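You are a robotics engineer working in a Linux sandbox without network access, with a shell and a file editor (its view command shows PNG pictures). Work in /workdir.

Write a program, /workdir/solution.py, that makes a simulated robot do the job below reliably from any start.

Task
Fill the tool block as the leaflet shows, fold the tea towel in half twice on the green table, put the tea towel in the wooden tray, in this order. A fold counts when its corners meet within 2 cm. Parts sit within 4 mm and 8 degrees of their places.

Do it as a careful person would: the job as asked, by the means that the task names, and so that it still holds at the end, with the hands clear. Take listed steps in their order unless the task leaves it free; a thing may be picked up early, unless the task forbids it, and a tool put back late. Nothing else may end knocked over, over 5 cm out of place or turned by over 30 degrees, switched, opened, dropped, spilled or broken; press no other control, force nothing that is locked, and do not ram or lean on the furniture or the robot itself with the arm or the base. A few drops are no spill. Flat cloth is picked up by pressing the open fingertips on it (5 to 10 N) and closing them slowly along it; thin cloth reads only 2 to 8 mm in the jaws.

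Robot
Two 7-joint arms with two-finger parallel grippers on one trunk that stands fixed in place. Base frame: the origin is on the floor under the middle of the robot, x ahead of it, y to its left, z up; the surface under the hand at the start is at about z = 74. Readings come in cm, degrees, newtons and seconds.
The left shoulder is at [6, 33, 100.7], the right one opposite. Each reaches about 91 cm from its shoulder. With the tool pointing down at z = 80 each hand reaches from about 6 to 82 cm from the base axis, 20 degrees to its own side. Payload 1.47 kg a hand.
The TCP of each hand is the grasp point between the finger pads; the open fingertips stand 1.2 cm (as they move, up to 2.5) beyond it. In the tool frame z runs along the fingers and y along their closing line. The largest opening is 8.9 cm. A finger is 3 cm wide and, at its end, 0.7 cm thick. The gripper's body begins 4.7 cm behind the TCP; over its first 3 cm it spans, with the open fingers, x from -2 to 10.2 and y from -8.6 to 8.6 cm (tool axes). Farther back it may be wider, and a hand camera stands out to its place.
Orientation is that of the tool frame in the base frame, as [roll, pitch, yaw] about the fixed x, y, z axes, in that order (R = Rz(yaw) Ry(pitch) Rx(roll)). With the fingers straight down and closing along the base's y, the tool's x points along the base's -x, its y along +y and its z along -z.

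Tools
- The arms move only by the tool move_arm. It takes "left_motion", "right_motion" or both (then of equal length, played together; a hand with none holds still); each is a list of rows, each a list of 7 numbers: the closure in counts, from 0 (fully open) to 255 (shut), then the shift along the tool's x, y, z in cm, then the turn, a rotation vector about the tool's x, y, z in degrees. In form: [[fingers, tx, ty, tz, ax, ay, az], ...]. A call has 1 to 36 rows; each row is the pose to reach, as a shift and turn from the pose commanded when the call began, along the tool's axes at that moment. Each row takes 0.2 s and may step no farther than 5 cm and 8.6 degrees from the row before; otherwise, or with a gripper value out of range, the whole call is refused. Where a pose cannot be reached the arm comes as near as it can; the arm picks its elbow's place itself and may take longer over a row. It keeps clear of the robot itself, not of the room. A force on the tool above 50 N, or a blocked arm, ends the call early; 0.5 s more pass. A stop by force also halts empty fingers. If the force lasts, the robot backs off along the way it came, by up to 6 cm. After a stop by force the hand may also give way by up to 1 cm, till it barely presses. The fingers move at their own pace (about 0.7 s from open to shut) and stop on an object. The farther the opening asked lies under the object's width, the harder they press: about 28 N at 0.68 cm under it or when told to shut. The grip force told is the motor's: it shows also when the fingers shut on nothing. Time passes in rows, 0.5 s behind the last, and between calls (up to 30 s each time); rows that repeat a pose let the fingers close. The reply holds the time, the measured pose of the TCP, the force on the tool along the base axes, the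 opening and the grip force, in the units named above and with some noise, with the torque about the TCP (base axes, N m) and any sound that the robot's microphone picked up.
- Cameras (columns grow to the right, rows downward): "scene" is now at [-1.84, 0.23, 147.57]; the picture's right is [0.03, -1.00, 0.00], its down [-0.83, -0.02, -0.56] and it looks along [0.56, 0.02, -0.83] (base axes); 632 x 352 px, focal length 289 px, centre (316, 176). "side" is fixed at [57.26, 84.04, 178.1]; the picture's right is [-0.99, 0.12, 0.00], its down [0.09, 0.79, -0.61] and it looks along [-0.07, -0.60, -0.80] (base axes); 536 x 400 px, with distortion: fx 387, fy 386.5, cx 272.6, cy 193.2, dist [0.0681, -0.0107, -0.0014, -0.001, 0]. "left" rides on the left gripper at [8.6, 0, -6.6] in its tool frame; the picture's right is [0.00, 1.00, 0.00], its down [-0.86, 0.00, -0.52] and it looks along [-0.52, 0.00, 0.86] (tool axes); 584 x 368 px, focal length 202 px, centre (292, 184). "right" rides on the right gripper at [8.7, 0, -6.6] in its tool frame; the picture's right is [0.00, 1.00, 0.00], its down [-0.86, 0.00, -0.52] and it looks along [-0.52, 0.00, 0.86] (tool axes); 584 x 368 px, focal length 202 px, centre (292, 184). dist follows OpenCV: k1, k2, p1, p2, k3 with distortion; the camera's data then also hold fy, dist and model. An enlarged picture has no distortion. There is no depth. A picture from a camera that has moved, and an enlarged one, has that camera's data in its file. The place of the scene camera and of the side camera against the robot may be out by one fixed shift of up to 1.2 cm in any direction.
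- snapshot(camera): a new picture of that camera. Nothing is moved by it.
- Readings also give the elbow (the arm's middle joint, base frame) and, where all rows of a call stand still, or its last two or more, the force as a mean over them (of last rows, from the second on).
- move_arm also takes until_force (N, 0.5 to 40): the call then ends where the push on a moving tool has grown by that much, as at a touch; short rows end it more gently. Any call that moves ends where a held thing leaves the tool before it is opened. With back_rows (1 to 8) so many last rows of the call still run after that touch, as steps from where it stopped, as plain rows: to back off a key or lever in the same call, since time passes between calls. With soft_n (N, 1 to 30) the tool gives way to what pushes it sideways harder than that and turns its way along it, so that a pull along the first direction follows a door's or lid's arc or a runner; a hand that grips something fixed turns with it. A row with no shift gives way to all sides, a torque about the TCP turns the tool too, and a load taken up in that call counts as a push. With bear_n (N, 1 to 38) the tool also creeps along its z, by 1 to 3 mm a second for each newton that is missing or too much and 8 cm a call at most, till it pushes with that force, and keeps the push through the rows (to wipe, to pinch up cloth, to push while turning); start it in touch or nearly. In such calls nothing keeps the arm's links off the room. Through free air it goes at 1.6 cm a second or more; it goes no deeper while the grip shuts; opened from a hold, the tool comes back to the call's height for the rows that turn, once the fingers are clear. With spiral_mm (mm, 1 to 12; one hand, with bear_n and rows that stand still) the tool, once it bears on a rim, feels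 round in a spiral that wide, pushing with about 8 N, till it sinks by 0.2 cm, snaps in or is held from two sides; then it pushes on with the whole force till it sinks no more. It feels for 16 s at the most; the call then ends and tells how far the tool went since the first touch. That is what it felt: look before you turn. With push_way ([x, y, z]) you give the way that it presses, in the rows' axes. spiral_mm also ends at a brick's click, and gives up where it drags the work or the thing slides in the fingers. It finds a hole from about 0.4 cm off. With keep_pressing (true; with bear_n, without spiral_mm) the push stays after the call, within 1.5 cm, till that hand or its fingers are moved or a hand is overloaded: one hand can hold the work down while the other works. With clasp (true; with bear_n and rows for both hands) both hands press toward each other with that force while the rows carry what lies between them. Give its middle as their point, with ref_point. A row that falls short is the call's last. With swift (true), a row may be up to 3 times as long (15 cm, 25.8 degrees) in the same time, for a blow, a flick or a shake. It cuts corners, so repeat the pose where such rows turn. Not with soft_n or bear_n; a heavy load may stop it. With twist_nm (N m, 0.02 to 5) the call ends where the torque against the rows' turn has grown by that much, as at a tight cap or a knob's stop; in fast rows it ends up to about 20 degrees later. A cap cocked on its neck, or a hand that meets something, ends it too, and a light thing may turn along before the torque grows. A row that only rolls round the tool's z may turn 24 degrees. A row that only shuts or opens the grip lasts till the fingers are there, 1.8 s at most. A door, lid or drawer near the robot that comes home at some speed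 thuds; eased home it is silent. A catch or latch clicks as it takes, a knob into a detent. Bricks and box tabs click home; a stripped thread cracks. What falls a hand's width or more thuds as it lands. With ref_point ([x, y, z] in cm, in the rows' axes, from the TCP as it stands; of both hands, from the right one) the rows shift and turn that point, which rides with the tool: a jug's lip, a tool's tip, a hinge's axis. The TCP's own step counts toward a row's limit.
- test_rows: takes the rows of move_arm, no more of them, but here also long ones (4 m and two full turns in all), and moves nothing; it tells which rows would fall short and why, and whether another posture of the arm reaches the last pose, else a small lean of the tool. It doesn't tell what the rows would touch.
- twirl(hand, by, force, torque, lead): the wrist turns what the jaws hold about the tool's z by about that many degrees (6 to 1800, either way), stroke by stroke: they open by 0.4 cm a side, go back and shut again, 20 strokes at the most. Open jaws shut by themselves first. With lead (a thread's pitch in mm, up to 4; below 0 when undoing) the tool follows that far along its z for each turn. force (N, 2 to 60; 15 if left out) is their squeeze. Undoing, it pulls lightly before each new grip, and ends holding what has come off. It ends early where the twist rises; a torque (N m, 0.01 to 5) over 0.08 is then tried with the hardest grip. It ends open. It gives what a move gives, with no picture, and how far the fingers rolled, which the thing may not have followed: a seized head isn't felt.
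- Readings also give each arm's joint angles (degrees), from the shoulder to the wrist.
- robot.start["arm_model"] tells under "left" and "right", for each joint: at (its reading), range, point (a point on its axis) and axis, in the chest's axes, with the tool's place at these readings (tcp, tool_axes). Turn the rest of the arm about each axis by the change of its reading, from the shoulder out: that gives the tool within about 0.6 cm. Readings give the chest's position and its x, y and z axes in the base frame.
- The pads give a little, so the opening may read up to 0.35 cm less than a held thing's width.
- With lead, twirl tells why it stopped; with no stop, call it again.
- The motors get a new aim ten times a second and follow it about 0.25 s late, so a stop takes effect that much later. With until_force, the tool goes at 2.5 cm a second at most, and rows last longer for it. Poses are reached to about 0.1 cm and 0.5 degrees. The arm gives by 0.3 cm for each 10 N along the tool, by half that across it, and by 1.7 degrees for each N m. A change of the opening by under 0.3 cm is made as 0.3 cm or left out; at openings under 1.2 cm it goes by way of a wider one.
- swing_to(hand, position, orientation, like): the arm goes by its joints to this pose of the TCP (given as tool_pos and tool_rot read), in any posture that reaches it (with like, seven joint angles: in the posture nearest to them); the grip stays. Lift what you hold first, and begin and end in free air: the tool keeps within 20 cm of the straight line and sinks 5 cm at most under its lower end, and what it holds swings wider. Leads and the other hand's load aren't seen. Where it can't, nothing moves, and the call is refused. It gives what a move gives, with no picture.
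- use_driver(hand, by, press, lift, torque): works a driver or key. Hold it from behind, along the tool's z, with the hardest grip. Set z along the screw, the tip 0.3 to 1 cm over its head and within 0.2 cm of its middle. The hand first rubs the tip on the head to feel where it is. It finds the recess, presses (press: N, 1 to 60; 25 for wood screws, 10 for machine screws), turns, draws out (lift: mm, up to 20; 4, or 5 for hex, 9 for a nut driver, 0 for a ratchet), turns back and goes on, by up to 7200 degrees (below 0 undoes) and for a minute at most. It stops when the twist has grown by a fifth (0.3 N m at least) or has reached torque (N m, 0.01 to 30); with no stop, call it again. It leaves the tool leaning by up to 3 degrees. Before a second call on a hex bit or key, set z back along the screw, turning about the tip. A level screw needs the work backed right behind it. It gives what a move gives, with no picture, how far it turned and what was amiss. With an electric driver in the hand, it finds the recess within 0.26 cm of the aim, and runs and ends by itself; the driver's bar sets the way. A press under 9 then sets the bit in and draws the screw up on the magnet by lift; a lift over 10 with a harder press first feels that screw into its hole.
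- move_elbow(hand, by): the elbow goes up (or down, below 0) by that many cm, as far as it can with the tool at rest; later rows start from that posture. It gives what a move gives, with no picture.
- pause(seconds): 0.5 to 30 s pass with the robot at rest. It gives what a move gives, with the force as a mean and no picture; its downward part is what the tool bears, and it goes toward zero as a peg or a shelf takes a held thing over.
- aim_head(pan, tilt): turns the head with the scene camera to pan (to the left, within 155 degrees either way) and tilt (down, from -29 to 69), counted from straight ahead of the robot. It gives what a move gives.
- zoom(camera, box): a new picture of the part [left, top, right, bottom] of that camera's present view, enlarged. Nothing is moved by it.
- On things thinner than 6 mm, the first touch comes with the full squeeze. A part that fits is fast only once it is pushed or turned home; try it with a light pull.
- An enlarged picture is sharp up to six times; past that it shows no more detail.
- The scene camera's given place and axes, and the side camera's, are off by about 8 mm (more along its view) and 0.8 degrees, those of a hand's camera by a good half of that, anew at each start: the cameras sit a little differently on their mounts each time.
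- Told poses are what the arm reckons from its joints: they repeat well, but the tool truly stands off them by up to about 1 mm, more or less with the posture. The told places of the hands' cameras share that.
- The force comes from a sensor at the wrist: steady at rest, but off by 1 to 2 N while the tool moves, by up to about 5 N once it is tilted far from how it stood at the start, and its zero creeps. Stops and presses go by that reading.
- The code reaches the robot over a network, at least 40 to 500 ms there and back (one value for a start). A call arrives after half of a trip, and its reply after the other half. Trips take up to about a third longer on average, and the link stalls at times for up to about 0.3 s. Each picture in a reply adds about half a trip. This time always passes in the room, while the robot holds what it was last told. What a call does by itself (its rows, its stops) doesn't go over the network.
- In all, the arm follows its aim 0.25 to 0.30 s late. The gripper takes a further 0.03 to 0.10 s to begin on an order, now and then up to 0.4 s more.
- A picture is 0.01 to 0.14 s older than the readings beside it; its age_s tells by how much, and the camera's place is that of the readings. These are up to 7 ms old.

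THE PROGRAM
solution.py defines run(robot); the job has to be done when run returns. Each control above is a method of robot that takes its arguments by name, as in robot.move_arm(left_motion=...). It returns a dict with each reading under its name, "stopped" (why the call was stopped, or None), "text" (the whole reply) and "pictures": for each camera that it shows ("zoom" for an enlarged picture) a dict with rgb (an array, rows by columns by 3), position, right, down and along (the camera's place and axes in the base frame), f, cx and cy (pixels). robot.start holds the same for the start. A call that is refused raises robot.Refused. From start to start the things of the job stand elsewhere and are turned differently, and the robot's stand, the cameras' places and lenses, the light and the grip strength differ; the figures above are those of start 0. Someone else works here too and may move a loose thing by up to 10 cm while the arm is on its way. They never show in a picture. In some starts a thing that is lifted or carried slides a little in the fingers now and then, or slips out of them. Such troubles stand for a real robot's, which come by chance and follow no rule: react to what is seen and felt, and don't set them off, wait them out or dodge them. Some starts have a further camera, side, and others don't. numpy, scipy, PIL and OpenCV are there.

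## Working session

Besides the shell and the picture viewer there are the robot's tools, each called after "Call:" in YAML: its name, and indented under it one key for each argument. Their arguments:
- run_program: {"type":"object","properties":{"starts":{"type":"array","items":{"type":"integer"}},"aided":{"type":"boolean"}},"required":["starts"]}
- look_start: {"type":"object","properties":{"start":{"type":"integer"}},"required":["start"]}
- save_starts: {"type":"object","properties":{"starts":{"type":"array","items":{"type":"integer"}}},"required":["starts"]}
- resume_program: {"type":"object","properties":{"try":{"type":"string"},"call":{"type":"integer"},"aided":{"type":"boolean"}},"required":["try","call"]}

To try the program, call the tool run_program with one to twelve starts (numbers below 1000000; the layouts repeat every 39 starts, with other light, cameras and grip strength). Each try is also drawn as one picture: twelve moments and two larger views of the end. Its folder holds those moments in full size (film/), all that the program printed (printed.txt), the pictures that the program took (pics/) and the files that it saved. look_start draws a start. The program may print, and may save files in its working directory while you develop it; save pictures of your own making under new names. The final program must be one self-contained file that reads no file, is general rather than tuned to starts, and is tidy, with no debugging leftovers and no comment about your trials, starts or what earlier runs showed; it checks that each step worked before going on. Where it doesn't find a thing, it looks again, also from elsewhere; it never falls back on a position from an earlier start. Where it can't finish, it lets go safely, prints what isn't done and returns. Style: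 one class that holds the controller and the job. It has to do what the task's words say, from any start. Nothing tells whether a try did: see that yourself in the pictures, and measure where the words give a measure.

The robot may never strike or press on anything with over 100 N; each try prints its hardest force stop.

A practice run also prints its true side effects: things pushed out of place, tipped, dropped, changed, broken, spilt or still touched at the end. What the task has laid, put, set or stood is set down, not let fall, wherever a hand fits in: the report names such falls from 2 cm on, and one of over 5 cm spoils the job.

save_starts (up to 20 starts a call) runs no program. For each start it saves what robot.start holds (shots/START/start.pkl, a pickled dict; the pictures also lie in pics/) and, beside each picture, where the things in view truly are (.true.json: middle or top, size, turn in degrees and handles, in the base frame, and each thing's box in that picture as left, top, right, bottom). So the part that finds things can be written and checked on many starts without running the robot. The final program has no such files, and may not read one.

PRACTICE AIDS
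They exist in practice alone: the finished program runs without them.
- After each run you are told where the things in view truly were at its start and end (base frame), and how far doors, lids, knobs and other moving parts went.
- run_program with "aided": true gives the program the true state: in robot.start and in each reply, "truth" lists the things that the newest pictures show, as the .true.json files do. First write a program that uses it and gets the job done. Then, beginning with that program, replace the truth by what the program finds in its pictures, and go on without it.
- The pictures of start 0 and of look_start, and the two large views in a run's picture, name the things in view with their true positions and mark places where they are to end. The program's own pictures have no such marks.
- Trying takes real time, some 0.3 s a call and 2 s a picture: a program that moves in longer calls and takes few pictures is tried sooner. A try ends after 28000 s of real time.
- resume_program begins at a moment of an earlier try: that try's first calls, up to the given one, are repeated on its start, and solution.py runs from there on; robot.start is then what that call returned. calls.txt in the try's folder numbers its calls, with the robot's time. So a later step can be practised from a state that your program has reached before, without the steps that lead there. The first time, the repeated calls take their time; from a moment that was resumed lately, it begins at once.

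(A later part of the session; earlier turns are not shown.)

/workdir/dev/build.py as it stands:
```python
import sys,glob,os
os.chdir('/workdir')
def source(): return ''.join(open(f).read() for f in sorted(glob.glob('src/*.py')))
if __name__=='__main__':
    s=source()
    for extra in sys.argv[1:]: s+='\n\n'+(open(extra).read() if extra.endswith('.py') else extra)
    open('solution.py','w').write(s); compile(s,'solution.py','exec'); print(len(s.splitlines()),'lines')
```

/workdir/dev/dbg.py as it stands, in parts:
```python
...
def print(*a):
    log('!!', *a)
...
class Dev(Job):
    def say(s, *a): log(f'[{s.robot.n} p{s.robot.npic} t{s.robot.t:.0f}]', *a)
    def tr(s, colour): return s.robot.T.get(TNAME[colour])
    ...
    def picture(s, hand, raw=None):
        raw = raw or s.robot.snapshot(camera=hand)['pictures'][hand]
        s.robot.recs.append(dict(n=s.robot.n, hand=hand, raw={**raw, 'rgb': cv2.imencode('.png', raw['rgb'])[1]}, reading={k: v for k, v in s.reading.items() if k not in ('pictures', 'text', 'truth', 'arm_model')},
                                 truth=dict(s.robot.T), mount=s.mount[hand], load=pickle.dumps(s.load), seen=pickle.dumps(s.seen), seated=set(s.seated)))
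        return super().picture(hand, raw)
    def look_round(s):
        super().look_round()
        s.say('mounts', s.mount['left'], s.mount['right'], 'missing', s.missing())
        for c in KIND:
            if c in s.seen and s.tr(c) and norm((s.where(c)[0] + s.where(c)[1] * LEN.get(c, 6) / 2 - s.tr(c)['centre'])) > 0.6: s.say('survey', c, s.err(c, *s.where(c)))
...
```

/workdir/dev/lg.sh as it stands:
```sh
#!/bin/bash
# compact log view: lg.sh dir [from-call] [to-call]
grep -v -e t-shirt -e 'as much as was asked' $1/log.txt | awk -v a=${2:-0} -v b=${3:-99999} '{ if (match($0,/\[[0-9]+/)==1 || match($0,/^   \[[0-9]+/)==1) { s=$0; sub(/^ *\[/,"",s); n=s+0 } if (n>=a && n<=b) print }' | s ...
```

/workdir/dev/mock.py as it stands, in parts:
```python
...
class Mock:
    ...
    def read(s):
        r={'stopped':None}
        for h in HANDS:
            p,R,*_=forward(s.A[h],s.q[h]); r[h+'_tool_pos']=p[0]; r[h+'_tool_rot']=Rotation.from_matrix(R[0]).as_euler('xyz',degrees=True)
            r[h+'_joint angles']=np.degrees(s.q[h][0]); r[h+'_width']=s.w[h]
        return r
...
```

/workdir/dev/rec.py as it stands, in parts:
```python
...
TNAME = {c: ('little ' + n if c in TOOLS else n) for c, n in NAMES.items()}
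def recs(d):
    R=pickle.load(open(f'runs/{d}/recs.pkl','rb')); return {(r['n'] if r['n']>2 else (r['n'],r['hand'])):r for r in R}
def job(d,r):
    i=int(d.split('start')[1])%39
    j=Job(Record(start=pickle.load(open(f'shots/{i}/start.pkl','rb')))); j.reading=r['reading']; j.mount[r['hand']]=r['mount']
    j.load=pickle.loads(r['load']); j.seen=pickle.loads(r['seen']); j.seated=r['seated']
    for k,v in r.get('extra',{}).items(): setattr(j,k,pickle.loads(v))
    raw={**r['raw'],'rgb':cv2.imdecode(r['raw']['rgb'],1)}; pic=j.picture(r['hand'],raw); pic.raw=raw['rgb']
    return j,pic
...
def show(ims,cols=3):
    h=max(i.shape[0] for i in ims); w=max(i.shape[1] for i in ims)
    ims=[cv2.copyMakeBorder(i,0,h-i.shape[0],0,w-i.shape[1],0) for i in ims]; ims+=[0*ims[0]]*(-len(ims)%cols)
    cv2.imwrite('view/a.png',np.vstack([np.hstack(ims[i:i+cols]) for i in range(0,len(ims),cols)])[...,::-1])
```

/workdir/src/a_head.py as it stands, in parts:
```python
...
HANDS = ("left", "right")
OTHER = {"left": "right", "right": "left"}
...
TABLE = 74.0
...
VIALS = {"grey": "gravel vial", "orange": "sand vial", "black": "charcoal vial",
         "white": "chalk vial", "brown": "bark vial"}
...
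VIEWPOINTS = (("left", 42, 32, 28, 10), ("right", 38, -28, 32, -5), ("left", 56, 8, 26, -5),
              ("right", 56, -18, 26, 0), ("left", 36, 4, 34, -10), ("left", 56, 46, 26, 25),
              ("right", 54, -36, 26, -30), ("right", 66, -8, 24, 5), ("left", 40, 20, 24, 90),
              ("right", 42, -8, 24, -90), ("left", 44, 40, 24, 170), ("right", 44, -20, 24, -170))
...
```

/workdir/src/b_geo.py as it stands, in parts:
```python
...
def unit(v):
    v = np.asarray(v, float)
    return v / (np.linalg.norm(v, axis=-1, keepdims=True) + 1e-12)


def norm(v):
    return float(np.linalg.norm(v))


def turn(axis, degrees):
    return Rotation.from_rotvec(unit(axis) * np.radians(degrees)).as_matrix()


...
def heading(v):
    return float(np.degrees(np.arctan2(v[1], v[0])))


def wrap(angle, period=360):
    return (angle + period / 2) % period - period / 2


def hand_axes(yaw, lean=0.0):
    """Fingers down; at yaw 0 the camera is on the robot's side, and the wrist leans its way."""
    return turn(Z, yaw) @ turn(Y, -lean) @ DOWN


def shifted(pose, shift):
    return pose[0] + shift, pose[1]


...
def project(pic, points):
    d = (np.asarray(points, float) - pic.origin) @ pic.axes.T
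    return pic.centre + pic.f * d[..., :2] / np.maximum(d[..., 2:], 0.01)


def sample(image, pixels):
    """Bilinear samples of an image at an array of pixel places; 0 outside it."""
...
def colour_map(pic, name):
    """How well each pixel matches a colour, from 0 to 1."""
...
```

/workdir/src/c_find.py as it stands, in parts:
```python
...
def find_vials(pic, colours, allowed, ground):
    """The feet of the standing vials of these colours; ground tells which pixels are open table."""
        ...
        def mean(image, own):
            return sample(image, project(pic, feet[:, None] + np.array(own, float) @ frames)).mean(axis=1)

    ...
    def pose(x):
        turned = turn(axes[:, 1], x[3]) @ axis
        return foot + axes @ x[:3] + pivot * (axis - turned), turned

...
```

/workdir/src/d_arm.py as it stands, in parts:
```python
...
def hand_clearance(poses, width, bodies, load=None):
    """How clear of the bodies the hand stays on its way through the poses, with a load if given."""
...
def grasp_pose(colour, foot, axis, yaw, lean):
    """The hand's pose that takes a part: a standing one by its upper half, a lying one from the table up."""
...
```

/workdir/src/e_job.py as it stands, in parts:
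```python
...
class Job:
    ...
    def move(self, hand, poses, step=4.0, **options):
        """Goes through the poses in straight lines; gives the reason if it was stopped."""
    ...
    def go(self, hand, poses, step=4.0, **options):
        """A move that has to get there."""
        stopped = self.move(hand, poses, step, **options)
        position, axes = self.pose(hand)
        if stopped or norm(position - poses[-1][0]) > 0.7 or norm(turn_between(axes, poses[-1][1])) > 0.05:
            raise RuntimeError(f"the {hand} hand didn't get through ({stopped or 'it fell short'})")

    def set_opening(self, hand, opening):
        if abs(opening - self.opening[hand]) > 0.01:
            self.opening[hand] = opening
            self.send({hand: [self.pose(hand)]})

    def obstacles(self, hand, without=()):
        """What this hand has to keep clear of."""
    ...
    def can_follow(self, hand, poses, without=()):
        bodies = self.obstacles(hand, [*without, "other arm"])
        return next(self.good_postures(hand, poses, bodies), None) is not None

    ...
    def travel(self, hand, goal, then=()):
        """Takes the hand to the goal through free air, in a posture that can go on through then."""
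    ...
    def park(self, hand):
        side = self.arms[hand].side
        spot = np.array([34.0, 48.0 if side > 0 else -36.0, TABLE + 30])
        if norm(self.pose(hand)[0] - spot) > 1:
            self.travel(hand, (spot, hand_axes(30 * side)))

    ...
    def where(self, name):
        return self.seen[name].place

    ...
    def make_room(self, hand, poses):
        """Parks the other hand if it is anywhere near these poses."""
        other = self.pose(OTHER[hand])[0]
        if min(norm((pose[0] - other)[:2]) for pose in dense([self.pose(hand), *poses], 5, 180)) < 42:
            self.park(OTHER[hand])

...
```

```bash
cd /workdir && for d in runs/032_start10003 runs/032_start10009 runs/032_start10007; do echo == $d; dev/lg.sh $d 0 165 | grep -v -e SLID -e swing -e stopped | cut -c1-75 | awk '/pick/{printf "\n%s", $0; next} /SPIRAL/{printf " SPIRAL"; next} {sub(/^\[[0-9]+\]/,""); sub(/yaw.*/,""); printf " |%s", $0}' | sed -E 's/ True//g; s/ err//g; s/left yaw//; s/open [0-9.]+//' | cut -c1-330; echo; done; python - <<'E'
import pickle,numpy as np
E
grep -h -A0 "SPIRAL" runs/032_start10002/log.txt | head -1 | cut -c1-100; sed -n 50,60p runs/032_start10002/calls.txt | cut -c1-400
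```

```text
== runs/032_start10003
 | mounts [.14 .39 -.21 -.02 .01 .2] [.22 -.09 .16 -. . -.16] missing []
[15] pick pink  82 lean -42  | hover [.08 .09 .05]  | load [-.01 -. .03] [-.03 .12 -.02]  | load [-.02 -. .04] [.04 -. .12]  | block [.27 -.11 .14 .06] | block [.25 -.08 .22 .05] | let go at [. -.09 .1] | seated [.15 .07 .] 
[35] pick yellow  87 lean -47  | hover [-.04 .12 .05]  | load [-.01 . .03] [-.04 .06 -.04]  | load [-.05 -. .25] [.19 -.03 -.06]  | block [.2 -.1 .07 .03] | block [.17 -.12 .14 .01] | let go at [.09 -.03 -.06] | seated [.19 -.03 -.] 
[56] pick red  89 lean -47  | hover [. .1 .05]  | load [-.13 .03 .16] [-.03 .03 -.21]  | load [-.01 -.01 .01] [.17 -.02 .04]  | block [.2 -.13 .05 -.] | block [.18 -.11 .14 -.01] | let go at [.03 -.07 .08] | seated [.2 .02 -.] 
[75] pick purple  87 lean -47  | hover [-.03 .05 .05]  | load [-.03 . .05] [-.01 .06 .01]  | load [-.03 . .04] [.09 -.01 .12]  | block [.19 -.12 .1 .03] | block [.18 -.1 .08 .02] | let go at [.01 -.01 .08] | seated [.15 -.03 .] 
[95] pick blue  83 lean -47  | hover [-.03 .03 .05]  | load [-.02 -.02 .04] [-.03 .06 -.09]  | load [-.02 -.01 .03] [.1 -.08 .05]  | block [.22 -.11 -.01 .01] | block [.21 -.13 .07 .02] SPIRAL | let go at [-.56 -.35 -.11] | seated [.57 .28 -.] 
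[116] pick grey  -27 lean 0  |!! Trying again: the gravel vial isn't where it was seen.
[123] pick grey  -26 lean 0  |!! Trying again: the gravel vial isn't where it was seen.
[129] pick grey  -26 lean 0  |!! Trying again: the gravel vial isn't where it was seen.
[135] pick grey  -26 lean 0  |!! Trying again: the gravel vial isn't where it was seen.
[141] pick grey  -26 lean 0  |!! Trying again: the gravel vial isn't where it was seen.
[147] pick grey  -26 lean 0  |!! Trying again: the gravel vial isn't where it was seen.
[153] pick grey  -26 lean 0  |!! Trying again: the gravel vial isn't where it was seen.
[159] pick grey  -26 lean 0  |!! Trying again: the gravel vial isn't where it was seen.
[165] pick grey  -26 lean 0  |!! Trying again: the gravel vial isn't where it was seen.

== runs/032_start10009
 | mounts [.12 -.21 -.43 -.02 .02 .33] [-.04 -.18 .69 . .06 .22] missing 
[19] pick pink  93 lean -47  | hover [.04 .21 .05]  | load [-.01 -. .01] [.06 .2 .03]  | load [-.02 -.01 .02] [-.01 .15 .1]  | block [.2 .19 .15 .02] | block [.19 .21 .23 .04] SPIRAL | let go at [-.41 .4 -.07] | seated [.52 -.11 .] 
[42] pick yellow  90 lean -47  | hover [. .23 .05]  | load [-.01 -. .01] [-.02 .26 -.06]  | load [-.15 . .2] [.19 .17 .14]  | block [.17 .22 .17 .03] | block [.17 .24 .18 .05] SPIRAL | let go at [-.46 .01 -.04] | seated [.67 .33 -.] 
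[62] pick red  89 lean -47  | hover [-.02 .28 .05]  | load [-.02 -.01 .03] [-.03 .26 -.09]  | load [-.02 -. .02] [.13 .14 .14]  | block [.1 .14 .2 .08] | block [.09 .12 .25 .09] | let go at [.03 -.04 .14] | seated [.1 .18 -.] 
[82] pick purple  88 lean -47  | hover [-.03 .28 .05]  | load [-.02 .01 .03] [-.04 .22 -.01]  | load [-.02 . .03] [.05 .24 .17]  | block [.19 .29 .26 .06] | block [.2 .29 .26 .04] SPIRAL | let go at [-.02 -.56 .01] | seated [.11 .72 .] 
[102] pick blue  87 lean -47  | hover [.01 .27 .05]  | load [-.03 -.01 .02] [.08 .18 -.01]  | load [-.03 -.01 .02] [.11 .13 .19]  | block [.18 .2 .44 .09] | block [.15 .2 .38 .07] | let go at [-.01 .02 .17] | seated [.06 .22 -.] 
[122] pick brown  33 lean 0  | hover [.2 .13 .]  | load [. -. -.02] [.14 .13 -.03] 
[162] pick white  -12 lean 0 

== runs/032_start10007
 | mounts [.17 -.33 -.02 -.01 .01 .57] [-.15 -.27 1.23 -.02 .01 -.38] mis
[15] pick pink  102 lean -47  | hover [-.15 .13 .05]  | load [-.01 .01 .02] [-.08 .09 -.02]  | load [-.01 . .03] [.04 -.01 .17]  | block [.18 -.07 359.65 .02] | block [.15 -.09 359.59 .05] SPIRAL | let go at [-.63 .19 -.02] | seated [.6 -.2 .] 
[40] pick yellow  94 lean -47  | hover [-.06 .15 .05]  | load [-. . .04] [-.01 .15 -.07]  | load [.01 -. .] [.04 -.02 .25]  | block [.2 -.1 359.62 .03] | block [.15 -.09 359.6 .03] SPIRAL | let go at [.1 .67 .04] | seated [.18 -.69 -.] 
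[62] pick red  94 lean -47  | hover [-.1 .14 .05]  | load [-.01 . .03] [-.06 .1 .02]  | load [-.35 -. .48] [.65 -.07 .11]  | block [.16 -.12 360.43 .04] | block [.11 -.11 360.53 .09] SPIRAL | let go at [.22 .65 -.06] | seated [.46 -.73 -.] 
[84] pick purple  88 lean -47  | hover [-.1 .14 .05]  | load [-.03 .01 .04] [-.01 .18 -.07]  | load [-.01 -. .03] [.05 -.02 .16]  | block [.13 -.07 360.15 .03] | block [.08 -.11 360.1 .04] SPIRAL | let go at [.08 .02 .19] | seated [.13 -.16 .] 
[107] pick blue  90 lean -47  | hover [-.12 .13 .05]  | load [. . .03] [.03 .2 .02]  | load [-.01 -.01 .04] [.12 -.06 .25]  | block [.15 -.08 360.15 .05] | block [.1 -.08 360.19 .03] | let go at [-.01 -. .41] | seated [.21 -.07 -.] 
[127] pick grey  -23 lean 0  | hover [.09 -.1 .]  | load [.01 -. .02] [.08 -.09 -.01]  | load [.56 .06 -.49] [-.49 .1 .46]  | block [.11 -.07 360.1 -.04] SPIRAL | let go at [-.45 .28 .45] | seated [. -.26 .] 
[146] pick orange  -27 lean 0  | hover [-.03 -.14 .]  | load [. . .02] [.02 -.06 .04]  | load [. -.01 .02] [.06 -.05 -.05]  SPIRAL | let go at [-.08 .05 -.01] | seated [.14 -.15 .] 
[165] pick brown  15 lean 30 

[57 p15 t122]  SPIRAL time_s: 122.2 left_tool_pos: [58.83, 38.18, 85.51] left_tool_rot: [179.1, 43.4
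50 96.1 s move_arm
51 97.5 s move_arm
52 97.8 s snapshot
53 101.2 s move_arm
54 101.5 s snapshot
55 103.1 s move_arm
56 104.8 s move_arm
57 122.2 s move_arm
58 124.7 s move_arm
59 126.2 s move_arm
60 126.5 s snapshot
```

```bash
cd /workdir && export OMP_NUM_THREADS=1 OPENBLAS_NUM_THREADS=1 && python - <<'E'
p='dev/rec.py'; s=open(p).read()
s=s.replace("def recs(d):\n    R=pickle.load(open(f'runs/{d}/recs.pkl','rb')); return","LENS={}\ndef recs(d):\n    R=pickle.load(open(f'runs/{d}/recs.pkl','rb'))\n    for r in R[:2]:\n        h=r['hand']; A=Rotation.from_euler('xyz',r['reading'][h+'_tool_rot'],degrees=True).as_matrix(); LENS[d,h]=(np.array(r['raw']['position'])-r['reading'][h+'_tool_pos'])@A\n    return")
s=s.replace("r['n'] if r['n']>2 else (r['n'],r['hand'])):r for r in R}","r['n'] if i>1 else -i):r for i,r in enumerate(R)}")
s=s.replace("j.reading=r['reading'];","j.reading=r['reading']; j.lens={h:LENS[d,h] for h in HANDS};")
open(p,'w').write(s)
E
dev/lg.sh runs/032_start10009 128 200 | cut -c1-100 | head -30; cat > /tmp/a.py <<'E'
exec(open('dev/rec.py').read())
ims=[]
def first(R,n): return R[min(k for k in R if k>=n)]
for d,n in (('032_start10003',117),('032_start10003',257),('032_start10009',163),('032_start10009',183),('032_start10007',204),('032_start10005',212)):
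    R=recs(d); r=first(R,n); j,pic=job(d,r); im=pic.raw.copy(); cv2.putText(im,f"{d} {r['n']}",(5,15),0,0.5,(255,255,0)); ims.append(im)
show(ims,2)
E
python /tmp/a.py
```

```text
[131] load [. -. -.02] err [.14 .13 -.03] yaw -79.0 tilt 0
 [132] stopped: stopped in row 6 (left hand): the held thing left the tool; the commanded pose is no
[132] SLID brown hand [.38 -3.56 15.43] base [1.66 -3.17 -15.43] tilt 94 exp 0 w .0 h 20
!! Trying again: the left hand didn't get through (stopped in row 6 (left hand): the held thing left
[162] pick white left yaw -12 lean 0 open 4.9
[166] hover err [-.1 .08 .] yaw 179.0 tilt 0
[172] load [-.02 . .05] err [-.06 .09 -.08] yaw 179.0 tilt 0
[175] load [. . .] err [-.11 -. -.05] yaw -155.0 tilt 0
[175] block True [.16 .08 .24 -.26]
[177] block True [.16 .09 .2 -.24]
[180] SPIRAL time_s: 423.7 left_tool_pos: [63.92, 50.98, 82.19] left_tool_rot: [-179.8, -.1, -167.0]
[180] let go at [-.27 .6 -.05]
[183] seated False err [.19 -.54 .] yaw -155.0 tilt 0 
!! Trying again: the chalk vial doesn't stand in its hole.
```

View /workdir/view/a.png

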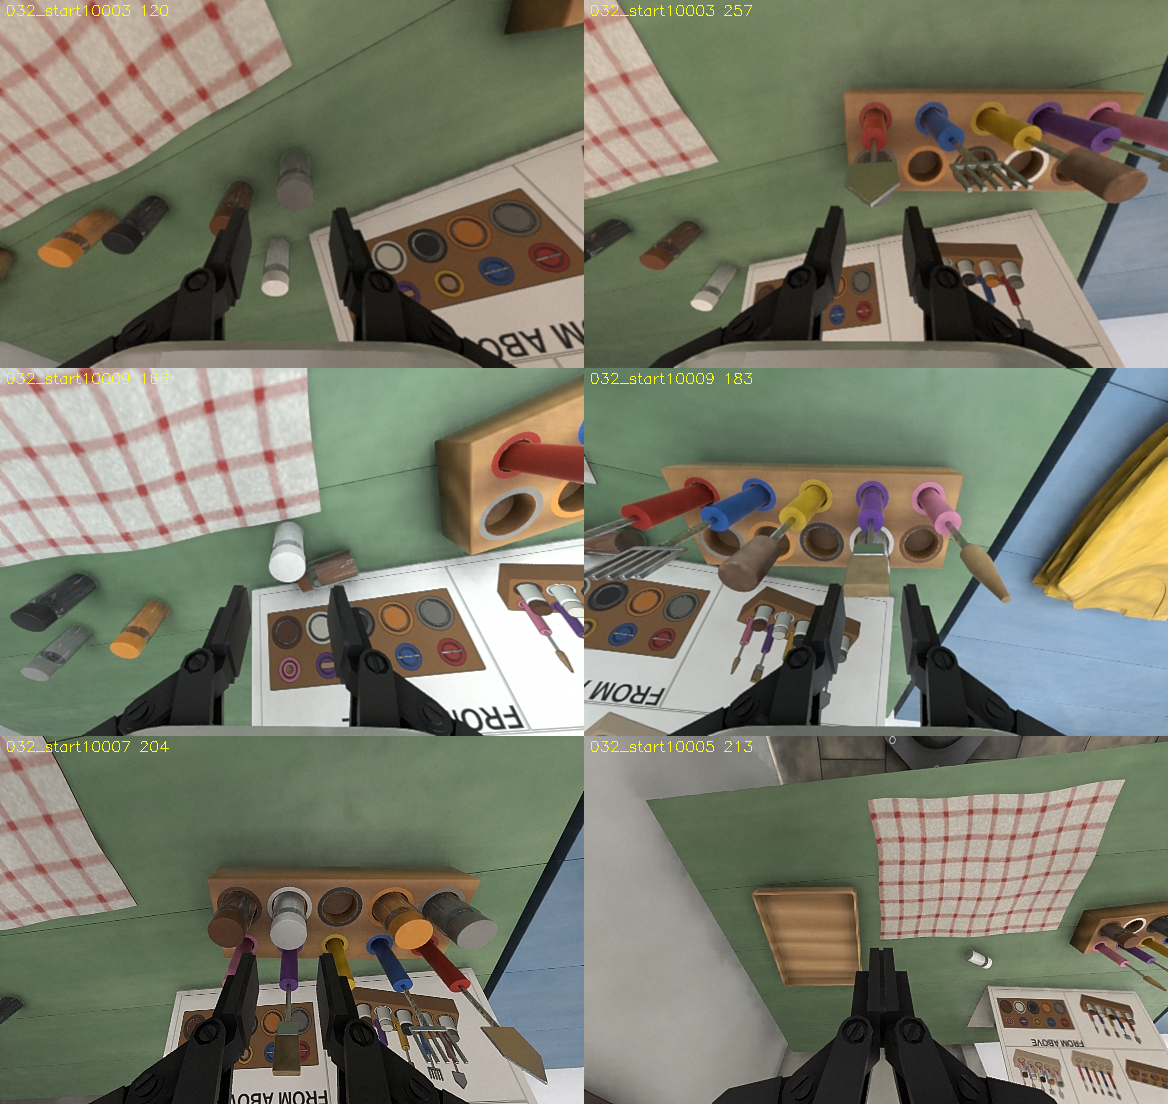

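```bash
cd /workdir && export OMP_NUM_THREADS=1 OPENBLAS_NUM_THREADS=1 && cat > /tmp/a.py <<'E'
exec(open('dev/rec.py').read())
import glob,os
rows={c:[] for c in VIALS}
for d in sorted(map(os.path.basename,glob.glob('runs/032_*')+glob.glob('runs/010_*'))):
    R=recs(d); seen=set()
    for n,r in R.items():
        if r['hand']!='left' or pickle.loads(r['load'])['left']: continue
        p=np.array(r['reading']['left_tool_pos'])
        for c in VIALS:
            t=r['truth'].get(TNAME[c])
            if not t or t['tilt']>10 or t['centre'][2]>78 or (c,d) in seen: continue
            if norm((p-t['centre'])[:2])<6 and p[2]<90:
                seen.add((c,d)); j,pic=job(d,r); foot=t['centre']-3*Z
                px=project(pic,foot+[(0,0,6),(.5,0,6),(0,.5,6),(0,-.5,6),(-.5,0,6)])
                away=unit((foot-pic.origin)*(1,1,0)); side=np.cross(Z,away)
                g=project(pic,foot+6*Z+np.array([2*side,-2*side,2*away]))
                f=find_vials(pic,[c],lambda q:np.ones(len(q),bool),colour_map(pic,'green'))
                print(c,d,n,'hue %.0f sat %.2f bri %.2f'%tuple(sample(m,px).mean() for m in (pic.hue,pic.saturation,pic.brightness)),'| table hue %.0f sat %.2f bri %.2f'%tuple(np.median(sample(m,g)) for m in (pic.hue,pic.saturation,pic.brightness)),'found',(f[c]-foot)[:2] if c in f else None)
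E
python /tmp/a.py | sort
```

```text
black 010_start0 282 hue 59 sat 0.03 bri -0.82 | table hue -131 sat 0.31 bri 0.00 found [-0.06  0.1 ]
black 010_start1 277 hue 22 sat 0.01 bri -0.55 | table hue -130 sat 0.28 bri 0.04 found [0.15 0.02]
black 032_start10002 172 hue 55 sat 0.04 bri -0.83 | table hue -134 sat 0.31 bri 0.00 found [ 0.08 -0.01]
black 032_start10005 184 hue 70 sat 0.04 bri -0.76 | table hue -130 sat 0.29 bri 0.04 found [-0.31  0.15]
black 032_start10007 244 hue 22 sat 0.03 bri -0.89 | table hue -129 sat 0.30 bri 0.00 found [-0.12  0.05]
black 032_start10009 396 hue 114 sat 0.03 bri -0.81 | table hue -129 sat 0.31 bri -0.01 found [-0.34  0.23]
black 032_start7810 218 hue 60 sat 0.05 bri -0.82 | table hue -129 sat 0.31 bri 0.02 found [-0.17  0.03]
brown 010_start0 142 hue -37 sat 0.43 bri -0.35 | table hue -130 sat 0.26 bri 0.05 found [-0.04  0.06]
brown 010_start1 218 hue -39 sat 0.47 bri -0.34 | table hue -131 sat 0.29 bri -0.00 found [0.05 0.02]
brown 032_start10002 191 hue -42 sat 0.52 bri -0.45 | table hue -132 sat 0.32 bri -0.01 found [ 0.07 -0.1 ]
brown 032_start10005 146 hue -42 sat 0.52 bri -0.43 | table hue -130 sat 0.31 bri -0.01 found [-0.1   0.26]
brown 032_start10007 168 hue -24 sat 0.26 bri -0.33 | table hue -131 sat 0.25 bri -0.01 found [0.03 0.  ]
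brown 032_start10009 125 hue -30 sat 0.34 bri -0.07 | table hue -118 sat 0.06 bri 0.25 found [0.2  0.13]
brown 032_start7810 125 hue -33 sat 0.37 bri -0.32 | table hue -127 sat 0.29 bri 0.06 found [-0.12 -0.01]
grey 010_start0 159 hue -66 sat 0.02 bri 0.11 | table hue -130 sat 0.26 bri 0.03 found None
grey 010_start1 253 hue -69 sat 0.03 bri 0.09 | table hue -129 sat 0.31 bri -0.01 found None
grey 032_start10002 153 hue -38 sat 0.02 bri 0.11 | table hue -132 sat 0.30 bri 0.00 found [ 0.03 -0.03]
grey 032_start10003 120 hue -49 sat 0.01 bri 0.14 | table hue -131 sat 0.27 bri 0.01 found None
grey 032_start10005 124 hue -58 sat 0.02 bri 0.25 | table hue -92 sat 0.01 bri 0.75 found [-0.33  0.04]
grey 032_start10007 130 hue -47 sat 0.03 bri -0.03 | table hue -132 sat 0.31 bri 0.00 found [ 0.1  -0.08]
grey 032_start7810 145 hue -94 sat 0.03 bri 0.11 | table hue -129 sat 0.33 bri -0.02 found [-0.08  0.02]
orange 010_start0 336 hue -55 sat 0.63 bri 0.03 | table hue -130 sat 0.29 bri 0.02 found [-0.02  0.07]
orange 010_start1 235 hue -61 sat 0.84 bri 0.10 | table hue -131 sat 0.31 bri -0.01 found [0.06 0.05]
orange 032_start10002 211 hue -52 sat 0.61 bri 0.00 | table hue -133 sat 0.27 bri -0.05 found [0.16 0.05]
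orange 032_start10005 146 hue -62 sat 0.88 bri 0.11 | table hue -125 sat 0.28 bri -0.08 found [-0.13  0.1 ]
orange 032_start10007 149 hue -60 sat 0.85 bri -0.06 | table hue -127 sat 0.29 bri 0.03 found [-0.02 -0.12]
orange 032_start10009 363 hue -60 sat 0.84 bri 0.05 | table hue -130 sat 0.32 bri -0.03 found [-0.18  0.16]
orange 032_start7810 164 hue -57 sat 0.73 bri 0.03 | table hue -130 sat 0.29 bri 0.05 found [-0.05 -0.07]
white 010_start0 265 hue 133 sat 0.01 bri 0.65 | table hue -132 sat 0.29 bri -0.00 found [-0.12  0.02]
white 010_start1 201 hue -110 sat 0.02 bri 0.73 | table hue -91 sat 0.05 bri 0.16 found None
white 032_start10002 135 hue 46 sat 0.01 bri 0.72 | table hue -131 sat 0.30 bri 0.00 found [-0.  -0.1]
white 032_start10005 202 hue -141 sat 0.01 bri 0.62 | table hue -129 sat 0.32 bri 0.03 found [-0.19  0.14]
white 032_start10007 189 hue -50 sat 0.01 bri 0.69 | table hue -131 sat 0.30 bri 0.00 found [-0.09 -0.04]
white 032_start10009 166 hue -6 sat 0.01 bri 0.85 | table hue -131 sat 0.04 bri -0.01 found [-0.1   0.08]
white 032_start7810 182 hue -35 sat 0.01 bri 0.67 | table hue -130 sat 0.26 bri -0.05 found [-0.12 -0.03]
```

```bash
cd /workdir && cat > dev/exp_lie.py <<'E'
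def MAIN(job):
    job.look_round()
    rng = np.random.default_rng(int(abs(job.where('block')[0]) * 1000))
    for c in VIALS:
        try:
            t = job.tr(c); foot = np.array(t['centre']) - 3 * Z
            hand = 'left' if foot[1] > 0 else 'right'
            out = heading(foot - job.arms[hand].points[0])
            bodies = job.obstacles(hand, [c, 'other arm'])
            for aside, lean in product(rng.permutation([0, 30, -30, 60, -60]), (0, 15)):
                g = grasp_pose(c, foot, Z, out + aside, lean)
                up = (g[0] + 8 * Z, hand_axes(out + aside, lean + 40))
                if hand_clearance([shifted(g, 5.5 * Z), g, shifted(g, 8 * Z), up], 4.6, bodies[1:]) > 0.4 and job.can_follow(hand, [shifted(g, 5.5 * Z), g, shifted(g, 8 * Z), up], [c]): break
            else: continue
            job.make_room(hand, [g]); job.set_opening(hand, 4.6)
            job.travel(hand, shifted(g, 5.5 * Z), [g, up]); job.seen.pop(c, None)
            job.go(hand, [g], 1.0); job.set_opening(hand, 0); job.move(hand, [shifted(g, 8 * Z), up], 2.0); job.set_opening(hand, 5)
            job.move(hand, [shifted(up, 8 * Z)], 3.0)
            job.say('dropped', c, 'cap toward', round(wrap(out + aside + 180)), job.tr(c))
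        except Exception as e: job.say('fail', c, e)
    for hand, x, y, height, yaw in VIEWPOINTS[:8]:
        try:
            if abs(job.pose(OTHER[hand])[0][1] - y) < 36: job.park(OTHER[hand])
            job.set_opening(hand, 0.0); job.travel(hand, (np.array([x, y, TABLE + height]), hand_axes(yaw))); job.picture(hand); job.say('view')
        except Exception as e: job.say('fail', e)
    for c in VIALS:
        t = job.tr(c); mid = np.array(t['centre']); hand = 'left' if mid[1] > 0 else 'right'
        out = heading(mid - job.arms[hand].points[0])
        for lean, aside in ((0, 20), (30, -20)):
            try:
                goal = (mid + 8 * Z, hand_axes(out + aside, lean))
                job.make_room(hand, [goal]); job.set_opening(hand, 4.6); job.travel(hand, goal)
                pic = job.picture(hand); u, v = project(pic, mid); job.say('hover', c, t)
                raw = job.robot.zoom(camera=hand, box=[int(q) for q in (max(u - 80, 0), max(v - 50, 0), min(u + 80, 584), min(v + 50, 368))])['pictures']['zoom']
                job.picture(hand, raw)
            except Exception as e: job.say('fail', c, e)
E
python dev/build.py dev/dbg.py dev/exp_lie.py
```

```text
1824 lines
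```

Call:
run_program:
  starts: [10003,10007,10011,10013]
  aided: true

```text
start 10003: the program ran to its end; ended at 234 s after 116 calls; force stops 0; side effects: none; picture: runs/033_start10003/film.png
truly, at the start (base frame, cm): tool block middle [56.0, 37.7, 76.0], turned 77.0 degrees; little spade middle [35.4, 29.0, 74.7], turned 179.0 degrees; little rake middle [26.2, 29.4, 74.7], turned 173.0 degrees; little tamper middle [39.8, 33.1, 74.7], turned 177.0 degrees; little brush middle [31.4, 27.9, 74.7], turned 177.0 degrees; little dibber middle [44.8, 30.7, 74.7], turned 171.0 degrees; gravel vial middle [59.6, 6.2, 77.0], turned -90.0 degrees; sand vial middle [55.7, -17.0, 77.0], turned 14.0 degrees; charcoal vial middle [57.1, -10.1, 77.0], turned 66.0 degrees; chalk vial middle [69.0, -0.8, 77.0], turned -44.0 degrees; bark vial middle [59.9, -0.4, 77.0], turned -65.0 degrees; tea towel middle [37.8, -9.8, 74.1], its own corners [[23.0, -30.3, 74.1], [51.2, -30.4, 74.1], [51.9, 9.8, 74.1], [23.8, 10.0, 74.1]], 100% lying open; green table top [61.5, -5.0, 74.0], turned 90.0 degrees; wooden tray top [45.0, -46.7, 74.5], turned 107.0 degrees
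truly, at the end (base frame, cm): tool block middle [56.0, 37.7, 76.0], turned 77.0 degrees; little spade middle [35.4, 29.0, 74.7], turned 179.0 degrees; little rake middle [26.2, 29.4, 74.7], turned 173.0 degrees; little tamper middle [39.8, 33.1, 74.7], turned 177.0 degrees; little brush middle [31.4, 27.9, 74.7], turned 177.0 degrees; little dibber middle [44.8, 30.7, 74.7], turned 171.0 degrees; gravel vial middle [62.0, 11.0, 75.5], turned 65.0 degrees; sand vial middle [55.5, -16.7, 75.5], turned -19.0 degrees; charcoal vial middle [53.9, -3.3, 75.5], turned 14.0 degrees; chalk vial middle [72.8, -3.8, 75.5], turned 178.0 degrees; bark vial middle [65.6, 0.2, 75.5], turned 160.0 degrees; tea towel middle [37.8, -9.8, 74.1], its own corners [[23.0, -30.3, 74.1], [51.2, -30.4, 74.1], [51.9, 9.8, 74.1], [23.8, 10.0, 74.1]], 100% lying open; green table top [61.5, -5.0, 74.0], turned 90.0 degrees; wooden tray top [45.0, -46.7, 74.5], turned 107.0 degrees; tool block leaflet middle [77.7, 24.8, 87.3], turned -89.0 degrees; wooden tray middle [45.0, -46.7, 75.4], turned -73.0 degrees

start 10007: the program ran to its end; ended at 233 s after 112 calls; force stops 0; side effects: none; picture: runs/033_start10007/film.png
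truly, at the start (base frame, cm): tool block middle [55.6, 31.7, 76.0], turned -95.0 degrees; little spade middle [35.8, 26.8, 74.7], turned -176.0 degrees; little rake middle [25.6, 26.9, 74.7], turned 180.0 degrees; little tamper middle [40.6, 25.8, 74.7], turned -176.0 degrees; little brush middle [31.4, 27.9, 74.7], turned 178.0 degrees; little dibber middle [46.1, 25.6, 74.7], turned -168.0 degrees; gravel vial middle [56.3, 11.1, 77.0], turned 80.0 degrees; sand vial middle [40.4, 15.3, 77.0], turned 16.0 degrees; charcoal vial middle [65.2, -18.4, 77.0], turned 141.0 degrees; chalk vial middle [60.9, -6.2, 77.0], turned 23.0 degrees; bark vial middle [71.8, 2.0, 77.0], turned 17.0 degrees; tea towel middle [38.1, -9.1, 74.1], its own corners [[23.7, -29.8, 74.1], [51.8, -29.5, 74.1], [51.9, 10.8, 74.1], [23.7, 10.4, 74.1]], 100% lying open; green table top [61.5, -5.0, 74.0], turned 90.0 degrees; wooden tray top [47.6, -49.1, 74.5], turned 101.0 degrees; tool block leaflet middle [76.3, 30.0, 87.3], turned -91.0 degrees
truly, at the end (base frame, cm): tool block middle [55.6, 31.7, 76.0], turned -95.0 degrees; little spade middle [35.8, 26.8, 74.7], turned -176.0 degrees; little rake middle [25.6, 26.9, 74.7], turned 180.0 degrees; little tamper middle [40.6, 25.8, 74.7], turned -176.0 degrees; little brush middle [31.4, 27.9, 74.7], turned 178.0 degrees; little dibber middle [46.1, 25.6, 74.7], turned -168.0 degrees; gravel vial middle [56.3, 11.4, 75.5], turned 33.0 degrees; sand vial middle [39.5, 14.2, 75.5], turned -70.0 degrees; charcoal vial middle [64.5, -17.0, 75.5], turned -143.0 degrees; chalk vial middle [59.8, -6.5, 75.5], turned -48.0 degrees; bark vial middle [77.0, 5.4, 75.5], turned -57.0 degrees; tea towel middle [38.1, -9.1, 74.1], its own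 corners [[23.7, -29.8, 74.1], [51.8, -29.5, 74.1], [51.9, 10.8, 74.1], [23.7, 10.4, 74.1]], 100% lying open; green table top [61.5, -5.0, 74.0], turned 90.0 degrees; wooden tray top [47.6, -49.1, 74.5], turned 101.0 degrees; wooden tray middle [47.6, -49.1, 75.4], turned -79.0 degrees; folded yellow t-shirt middle [46.5, 71.8, 77.1], turned -89.0 degrees

start 10011: the program ran to its end; ended at 232 s after 119 calls; force stops 0; side effects: none; picture: runs/033_start10011/film.png
truly, at the start (base frame, cm): tool block middle [60.2, 38.3, 76.0], turned -94.0 degrees; little spade middle [41.0, 39.7, 74.7], turned -174.0 degrees; little rake middle [30.5, 37.5, 74.7], turned 177.0 degrees; little tamper middle [46.6, 40.3, 74.7], turned -178.0 degrees; little brush middle [35.7, 38.1, 74.7], turned 179.0 degrees; little dibber middle [50.1, 30.8, 74.7], turned 179.0 degrees; gravel vial middle [68.3, -14.9, 77.0], turned 43.0 degrees; sand vial middle [43.4, 24.2, 77.0], turned 86.0 degrees; charcoal vial middle [67.3, 6.4, 77.0], turned 7.0 degrees; chalk vial middle [66.8, -2.9, 77.0], turned 134.0 degrees; bark vial middle [69.7, 19.6, 77.0], turned 60.0 degrees; tea towel middle [44.3, 0.8, 74.1], its own corners [[28.7, -19.1, 74.1], [56.8, -20.3, 74.1], [59.2, 19.8, 74.1], [31.1, 21.1, 74.1]], 100% lying open; green table top [66.5, 5.0, 74.0], turned 90.0 degrees; wooden tray top [51.2, -36.1, 74.5], turned 61.0 degrees; wooden tray middle [51.2, -36.1, 75.4], turned -119.0 degrees
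truly, at the end (base frame, cm): tool block middle [60.2, 38.3, 76.0], turned -94.0 degrees; little spade middle [41.0, 39.7, 74.7], turned -174.0 degrees; little rake middle [30.5, 37.5, 74.7], turned 177.0 degrees; little tamper middle [46.6, 40.3, 74.7], turned -178.0 degrees; little brush middle [35.7, 38.1, 74.7], turned 179.0 degrees; little dibber middle [50.1, 30.8, 74.7], turned 179.0 degrees; gravel vial middle [66.9, -14.7, 75.5], turned 124.0 degrees; sand vial middle [45.7, 25.9, 77.0], turned 102.0 degrees; charcoal vial middle [69.9, 7.3, 77.0], turned 18.0 degrees; chalk vial middle [67.6, -4.4, 75.5], turned -170.0 degrees; bark vial middle [72.9, 13.5, 75.5], turned 1.0 degrees; tea towel middle [44.3, 0.8, 74.1], its own corners [[28.7, -19.1, 74.1], [56.8, -20.3, 74.1], [59.2, 19.8, 74.1], [31.1, 21.1, 74.1]], 100% lying open; green table top [66.5, 5.0, 74.0], turned 90.0 degrees; wooden tray top [51.2, -36.1, 74.5], turned 61.0 degrees; tool block leaflet middle [86.6, 26.0, 87.3], turned -88.0 degrees; wooden tray middle [51.2, -36.1, 75.4], turned -119.0 degrees

start 10013: the program ran to its end; ended at 214 s after 104 calls; force stops 0; side effects: none; picture: runs/033_start10013/film.png
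truly, at the start (base frame, cm): tool block middle [59.0, 30.0, 76.0], turned -92.0 degrees; little spade middle [40.7, 26.6, 74.7], turned -180.0 degrees; little rake middle [30.5, 21.8, 74.7], turned 179.0 degrees; little tamper middle [45.6, 33.3, 74.7], turned -173.0 degrees; little brush middle [36.1, 27.0, 74.7], turned 173.0 degrees; little dibber middle [50.6, 28.5, 74.7], turned 179.0 degrees; gravel vial middle [70.7, 2.0, 77.0], turned -137.0 degrees; sand vial middle [37.8, 15.7, 77.0], turned 169.0 degrees; charcoal vial middle [64.4, -12.6, 77.0], turned 1.0 degrees; chalk vial middle [66.7, 9.0, 77.0], turned 70.0 degrees; bark vial middle [83.3, -4.4, 77.0], turned 76.0 degrees; tea towel middle [44.7, -8.4, 74.1], its own corners [[29.9, -28.8, 74.1], [58.0, -29.1, 74.1], [58.9, 11.2, 74.1], [30.7, 11.4, 74.1]], 100% lying open; green table top [66.5, -5.0, 74.0], turned 90.0 degrees; wooden tray top [51.2, -45.7, 74.5], turned 68.0 degrees; tool block leaflet middle [84.1, 29.8, 87.3], turned -79.0 degrees
truly, at the end (base frame, cm): tool block middle [59.0, 30.0, 76.0], turned -92.0 degrees; little spade middle [40.7, 26.6, 74.7], turned -180.0 degrees; little rake middle [30.5, 21.8, 74.7], turned 179.0 degrees; little tamper middle [45.6, 33.3, 74.7], turned -173.0 degrees; little brush middle [36.1, 28.2, 74.7], turned 167.0 degrees; little dibber middle [50.6, 28.5, 74.7], turned 179.0 degrees; gravel vial middle [69.7, 3.4, 75.5], turned -140.0 degrees; sand vial middle [35.4, 14.7, 75.5], turned 39.0 degrees; charcoal vial middle [63.7, -12.9, 75.5], turned -71.0 degrees; chalk vial middle [65.8, 8.9, 75.5], turned 98.0 degrees; bark vial middle [83.3, -4.4, 77.0], turned 76.0 degrees; tea towel middle [44.7, -8.4, 74.1], its own corners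 [[29.9, -28.8, 74.1], [58.0, -29.1, 74.1], [58.9, 11.2, 74.1], [30.7, 11.4, 74.1]], 100% lying open; green table top [66.5, -5.0, 74.0], turned 90.0 degrees; wooden tray top [51.2, -45.7, 74.5], turned 68.0 degrees; tool block leaflet middle [84.1, 29.8, 87.3], turned -79.0 degrees; folded yellow t-shirt middle [51.5, 71.8, 77.1], turned -89.0 degrees
```

```bash
cd /workdir; for d in runs/033_*; do echo == $d; dev/lg.sh $d | grep -e dropped -e fail -e END -e Error | sed -E "s/'(name|size|box|camera)': [^:]*, '/'/g" | cut -c1-170; done
```

```text
== runs/033_start10003
[25] dropped grey cap toward 153 {'centre': [59.8, 6.2, 75.5], 'yaw': -117.0, 'tilt': 90, 'foot_top_z': [73.5, 77.5]}
[35] dropped orange cap toward -102 {'centre': [55.5, -16.7, 75.5], 'yaw': -19.0, 'tilt': 90, 'foot_top_z': [73.4, 77.6]}
[42] dropped black cap toward -96 {'centre': [53.9, -3.3, 75.5], 'yaw': 14.0, 'tilt': 90, 'foot_top_z': [73.6, 77.4]}
[49] dropped white cap toward -93 {'centre': [72.8, -3.8, 75.5], 'yaw': 178.0, 'tilt': 90, 'foot_top_z': [73.7, 77.3]}
[56] dropped brown cap toward -91 {'centre': [65.6, .2, 75.5], 'yaw': 160.0, 'tilt': 90, 'foot_top_z': [74.0, 77.0]}
[102] fail white the right hand has no clear way
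[116] END real 292 cpu 16
== runs/033_start10007
[24] dropped grey cap toward 126 {'centre': [56.3, 11.4, 75.5], 'yaw': 33.0, 'tilt': 90, 'foot_top_z': [73.4, 77.6]}
[31] dropped orange cap toward -177 {'centre': [39.5, 14.2, 75.5], 'yaw': -70.0, 'tilt': 90, 'foot_top_z': [73.6, 77.4]}
[39] dropped black cap toward 134 {'centre': [64.5, -17.0, 75.5], 'yaw': -143.0, 'tilt': 90, 'foot_top_z': [73.6, 77.4]}
[46] dropped white cap toward -124 {'centre': [59.8, -6.5, 75.5], 'yaw': -48.0, 'tilt': 90, 'foot_top_z': [73.7, 77.3]}
[58] dropped brown cap toward -145 {'centre': [77.0, 5.4, 75.5], 'yaw': -57.0, 'tilt': 90, 'foot_top_z': [73.7, 77.3]}
[111] fail brown the left hand has no clear way
[112] fail brown the left hand has no clear way
[112] END real 290 cpu 19
== runs/033_start10011
[25] dropped grey cap toward -134 {'centre': [66.9, -14.7, 75.5], 'yaw': 124.0, 'tilt': 90, 'foot_top_z': [73.9, 77.1]}
[32] dropped orange cap toward -133 {'centre': [45.7, 25.9, 77.0], 'yaw': 102.0, 'tilt': 0, 'foot_top_z': [74.0, 80.0]}
[40] dropped black cap toward -143 {'centre': [70.0, 8.0, 77.0], 'yaw': 15.0, 'tilt': 0, 'foot_top_z': [74.0, 80.0]}
[48] dropped white cap toward -94 {'centre': [67.6, -4.4, 75.5], 'yaw': -170.0, 'tilt': 90, 'foot_top_z': [73.6, 77.4]}
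[60] dropped brown cap toward 108 {'centre': [72.9, 13.5, 75.5], 'yaw': 1.0, 'tilt': 90, 'foot_top_z': [73.7, 77.4]}
[96] fail black the right hand didn't get through (stopped in row 10 (right hand): the arm was blocked; the commanded pose is now the measured one)
[119] END real 284 cpu 15
== runs/033_start10013
[26] dropped grey cap toward 124 {'centre': [69.7, 3.4, 75.5], 'yaw': -140.0, 'tilt': 90, 'foot_top_z': [73.9, 77.1]}
[33] dropped orange cap toward 121 {'centre': [35.4, 14.7, 75.5], 'yaw': 39.0, 'tilt': 90, 'foot_top_z': [73.4, 77.6]}
[43] dropped black cap toward -161 {'centre': [63.7, -12.9, 75.5], 'yaw': -71.0, 'tilt': 90, 'foot_top_z': [73.6, 77.4]}
[55] dropped white cap toward -172 {'centre': [65.8, 8.9, 75.5], 'yaw': 98.0, 'tilt': 90, 'foot_top_z': [73.5, 77.5]}
[91] fail black the left hand didn't get through (it fell short)
[92] fail black the left hand didn't get through (it fell short)
[101] fail brown the right hand has no clear way
[104] END real 269 cpu 15
```

```bash
cd /workdir && export OMP_NUM_THREADS=1 OPENBLAS_NUM_THREADS=1 && cat > /tmp/a.py <<'E'
exec(open('dev/rec.py').read())
import glob,os
def rect(pic,mid,u):
    s,t=np.meshgrid(np.arange(-4.5,4.5,0.04),np.arange(-2.4,2.4,0.04))
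    v=np.cross(u,unit(pic.origin-mid)); v=unit(v)
    return sample(pic.raw,project(pic,mid+s[...,None]*u+t[...,None]*v))
ims=[]
for d in ('033_start10003','033_start10007','033_start10013'):
    R=recs(d); ks=[k for k in R if R[k]['raw']['f']>300]; got={}
    for k in ks:
        r=R[k]; j,pic=job(d,r); p=j.pose(r['hand'])[0]
        c=min(VIALS,key=lambda c:norm((r['truth'][TNAME[c]]['centre']-p)[:2])); t=r['truth'][TNAME[c]]
        if c in got or t['tilt']<45: continue
        u=turn(Z,t['yaw']+90)@X; r0=R[k-1]; _,pic0=job(d,r0)
        got[c]=np.vstack([rect(q,np.array(t['centre']),u) for q in (pic0,pic)])
    ims+=[got.get(c,np.zeros((240,225,3),np.uint8)) for c in VIALS]
print(r['raw']['rgb'].shape,pic.raw.shape,pic.f)
show(ims,5)
E
python /tmp/a.py
```

```text
(187787,) (368, 584, 3) 737.1
```

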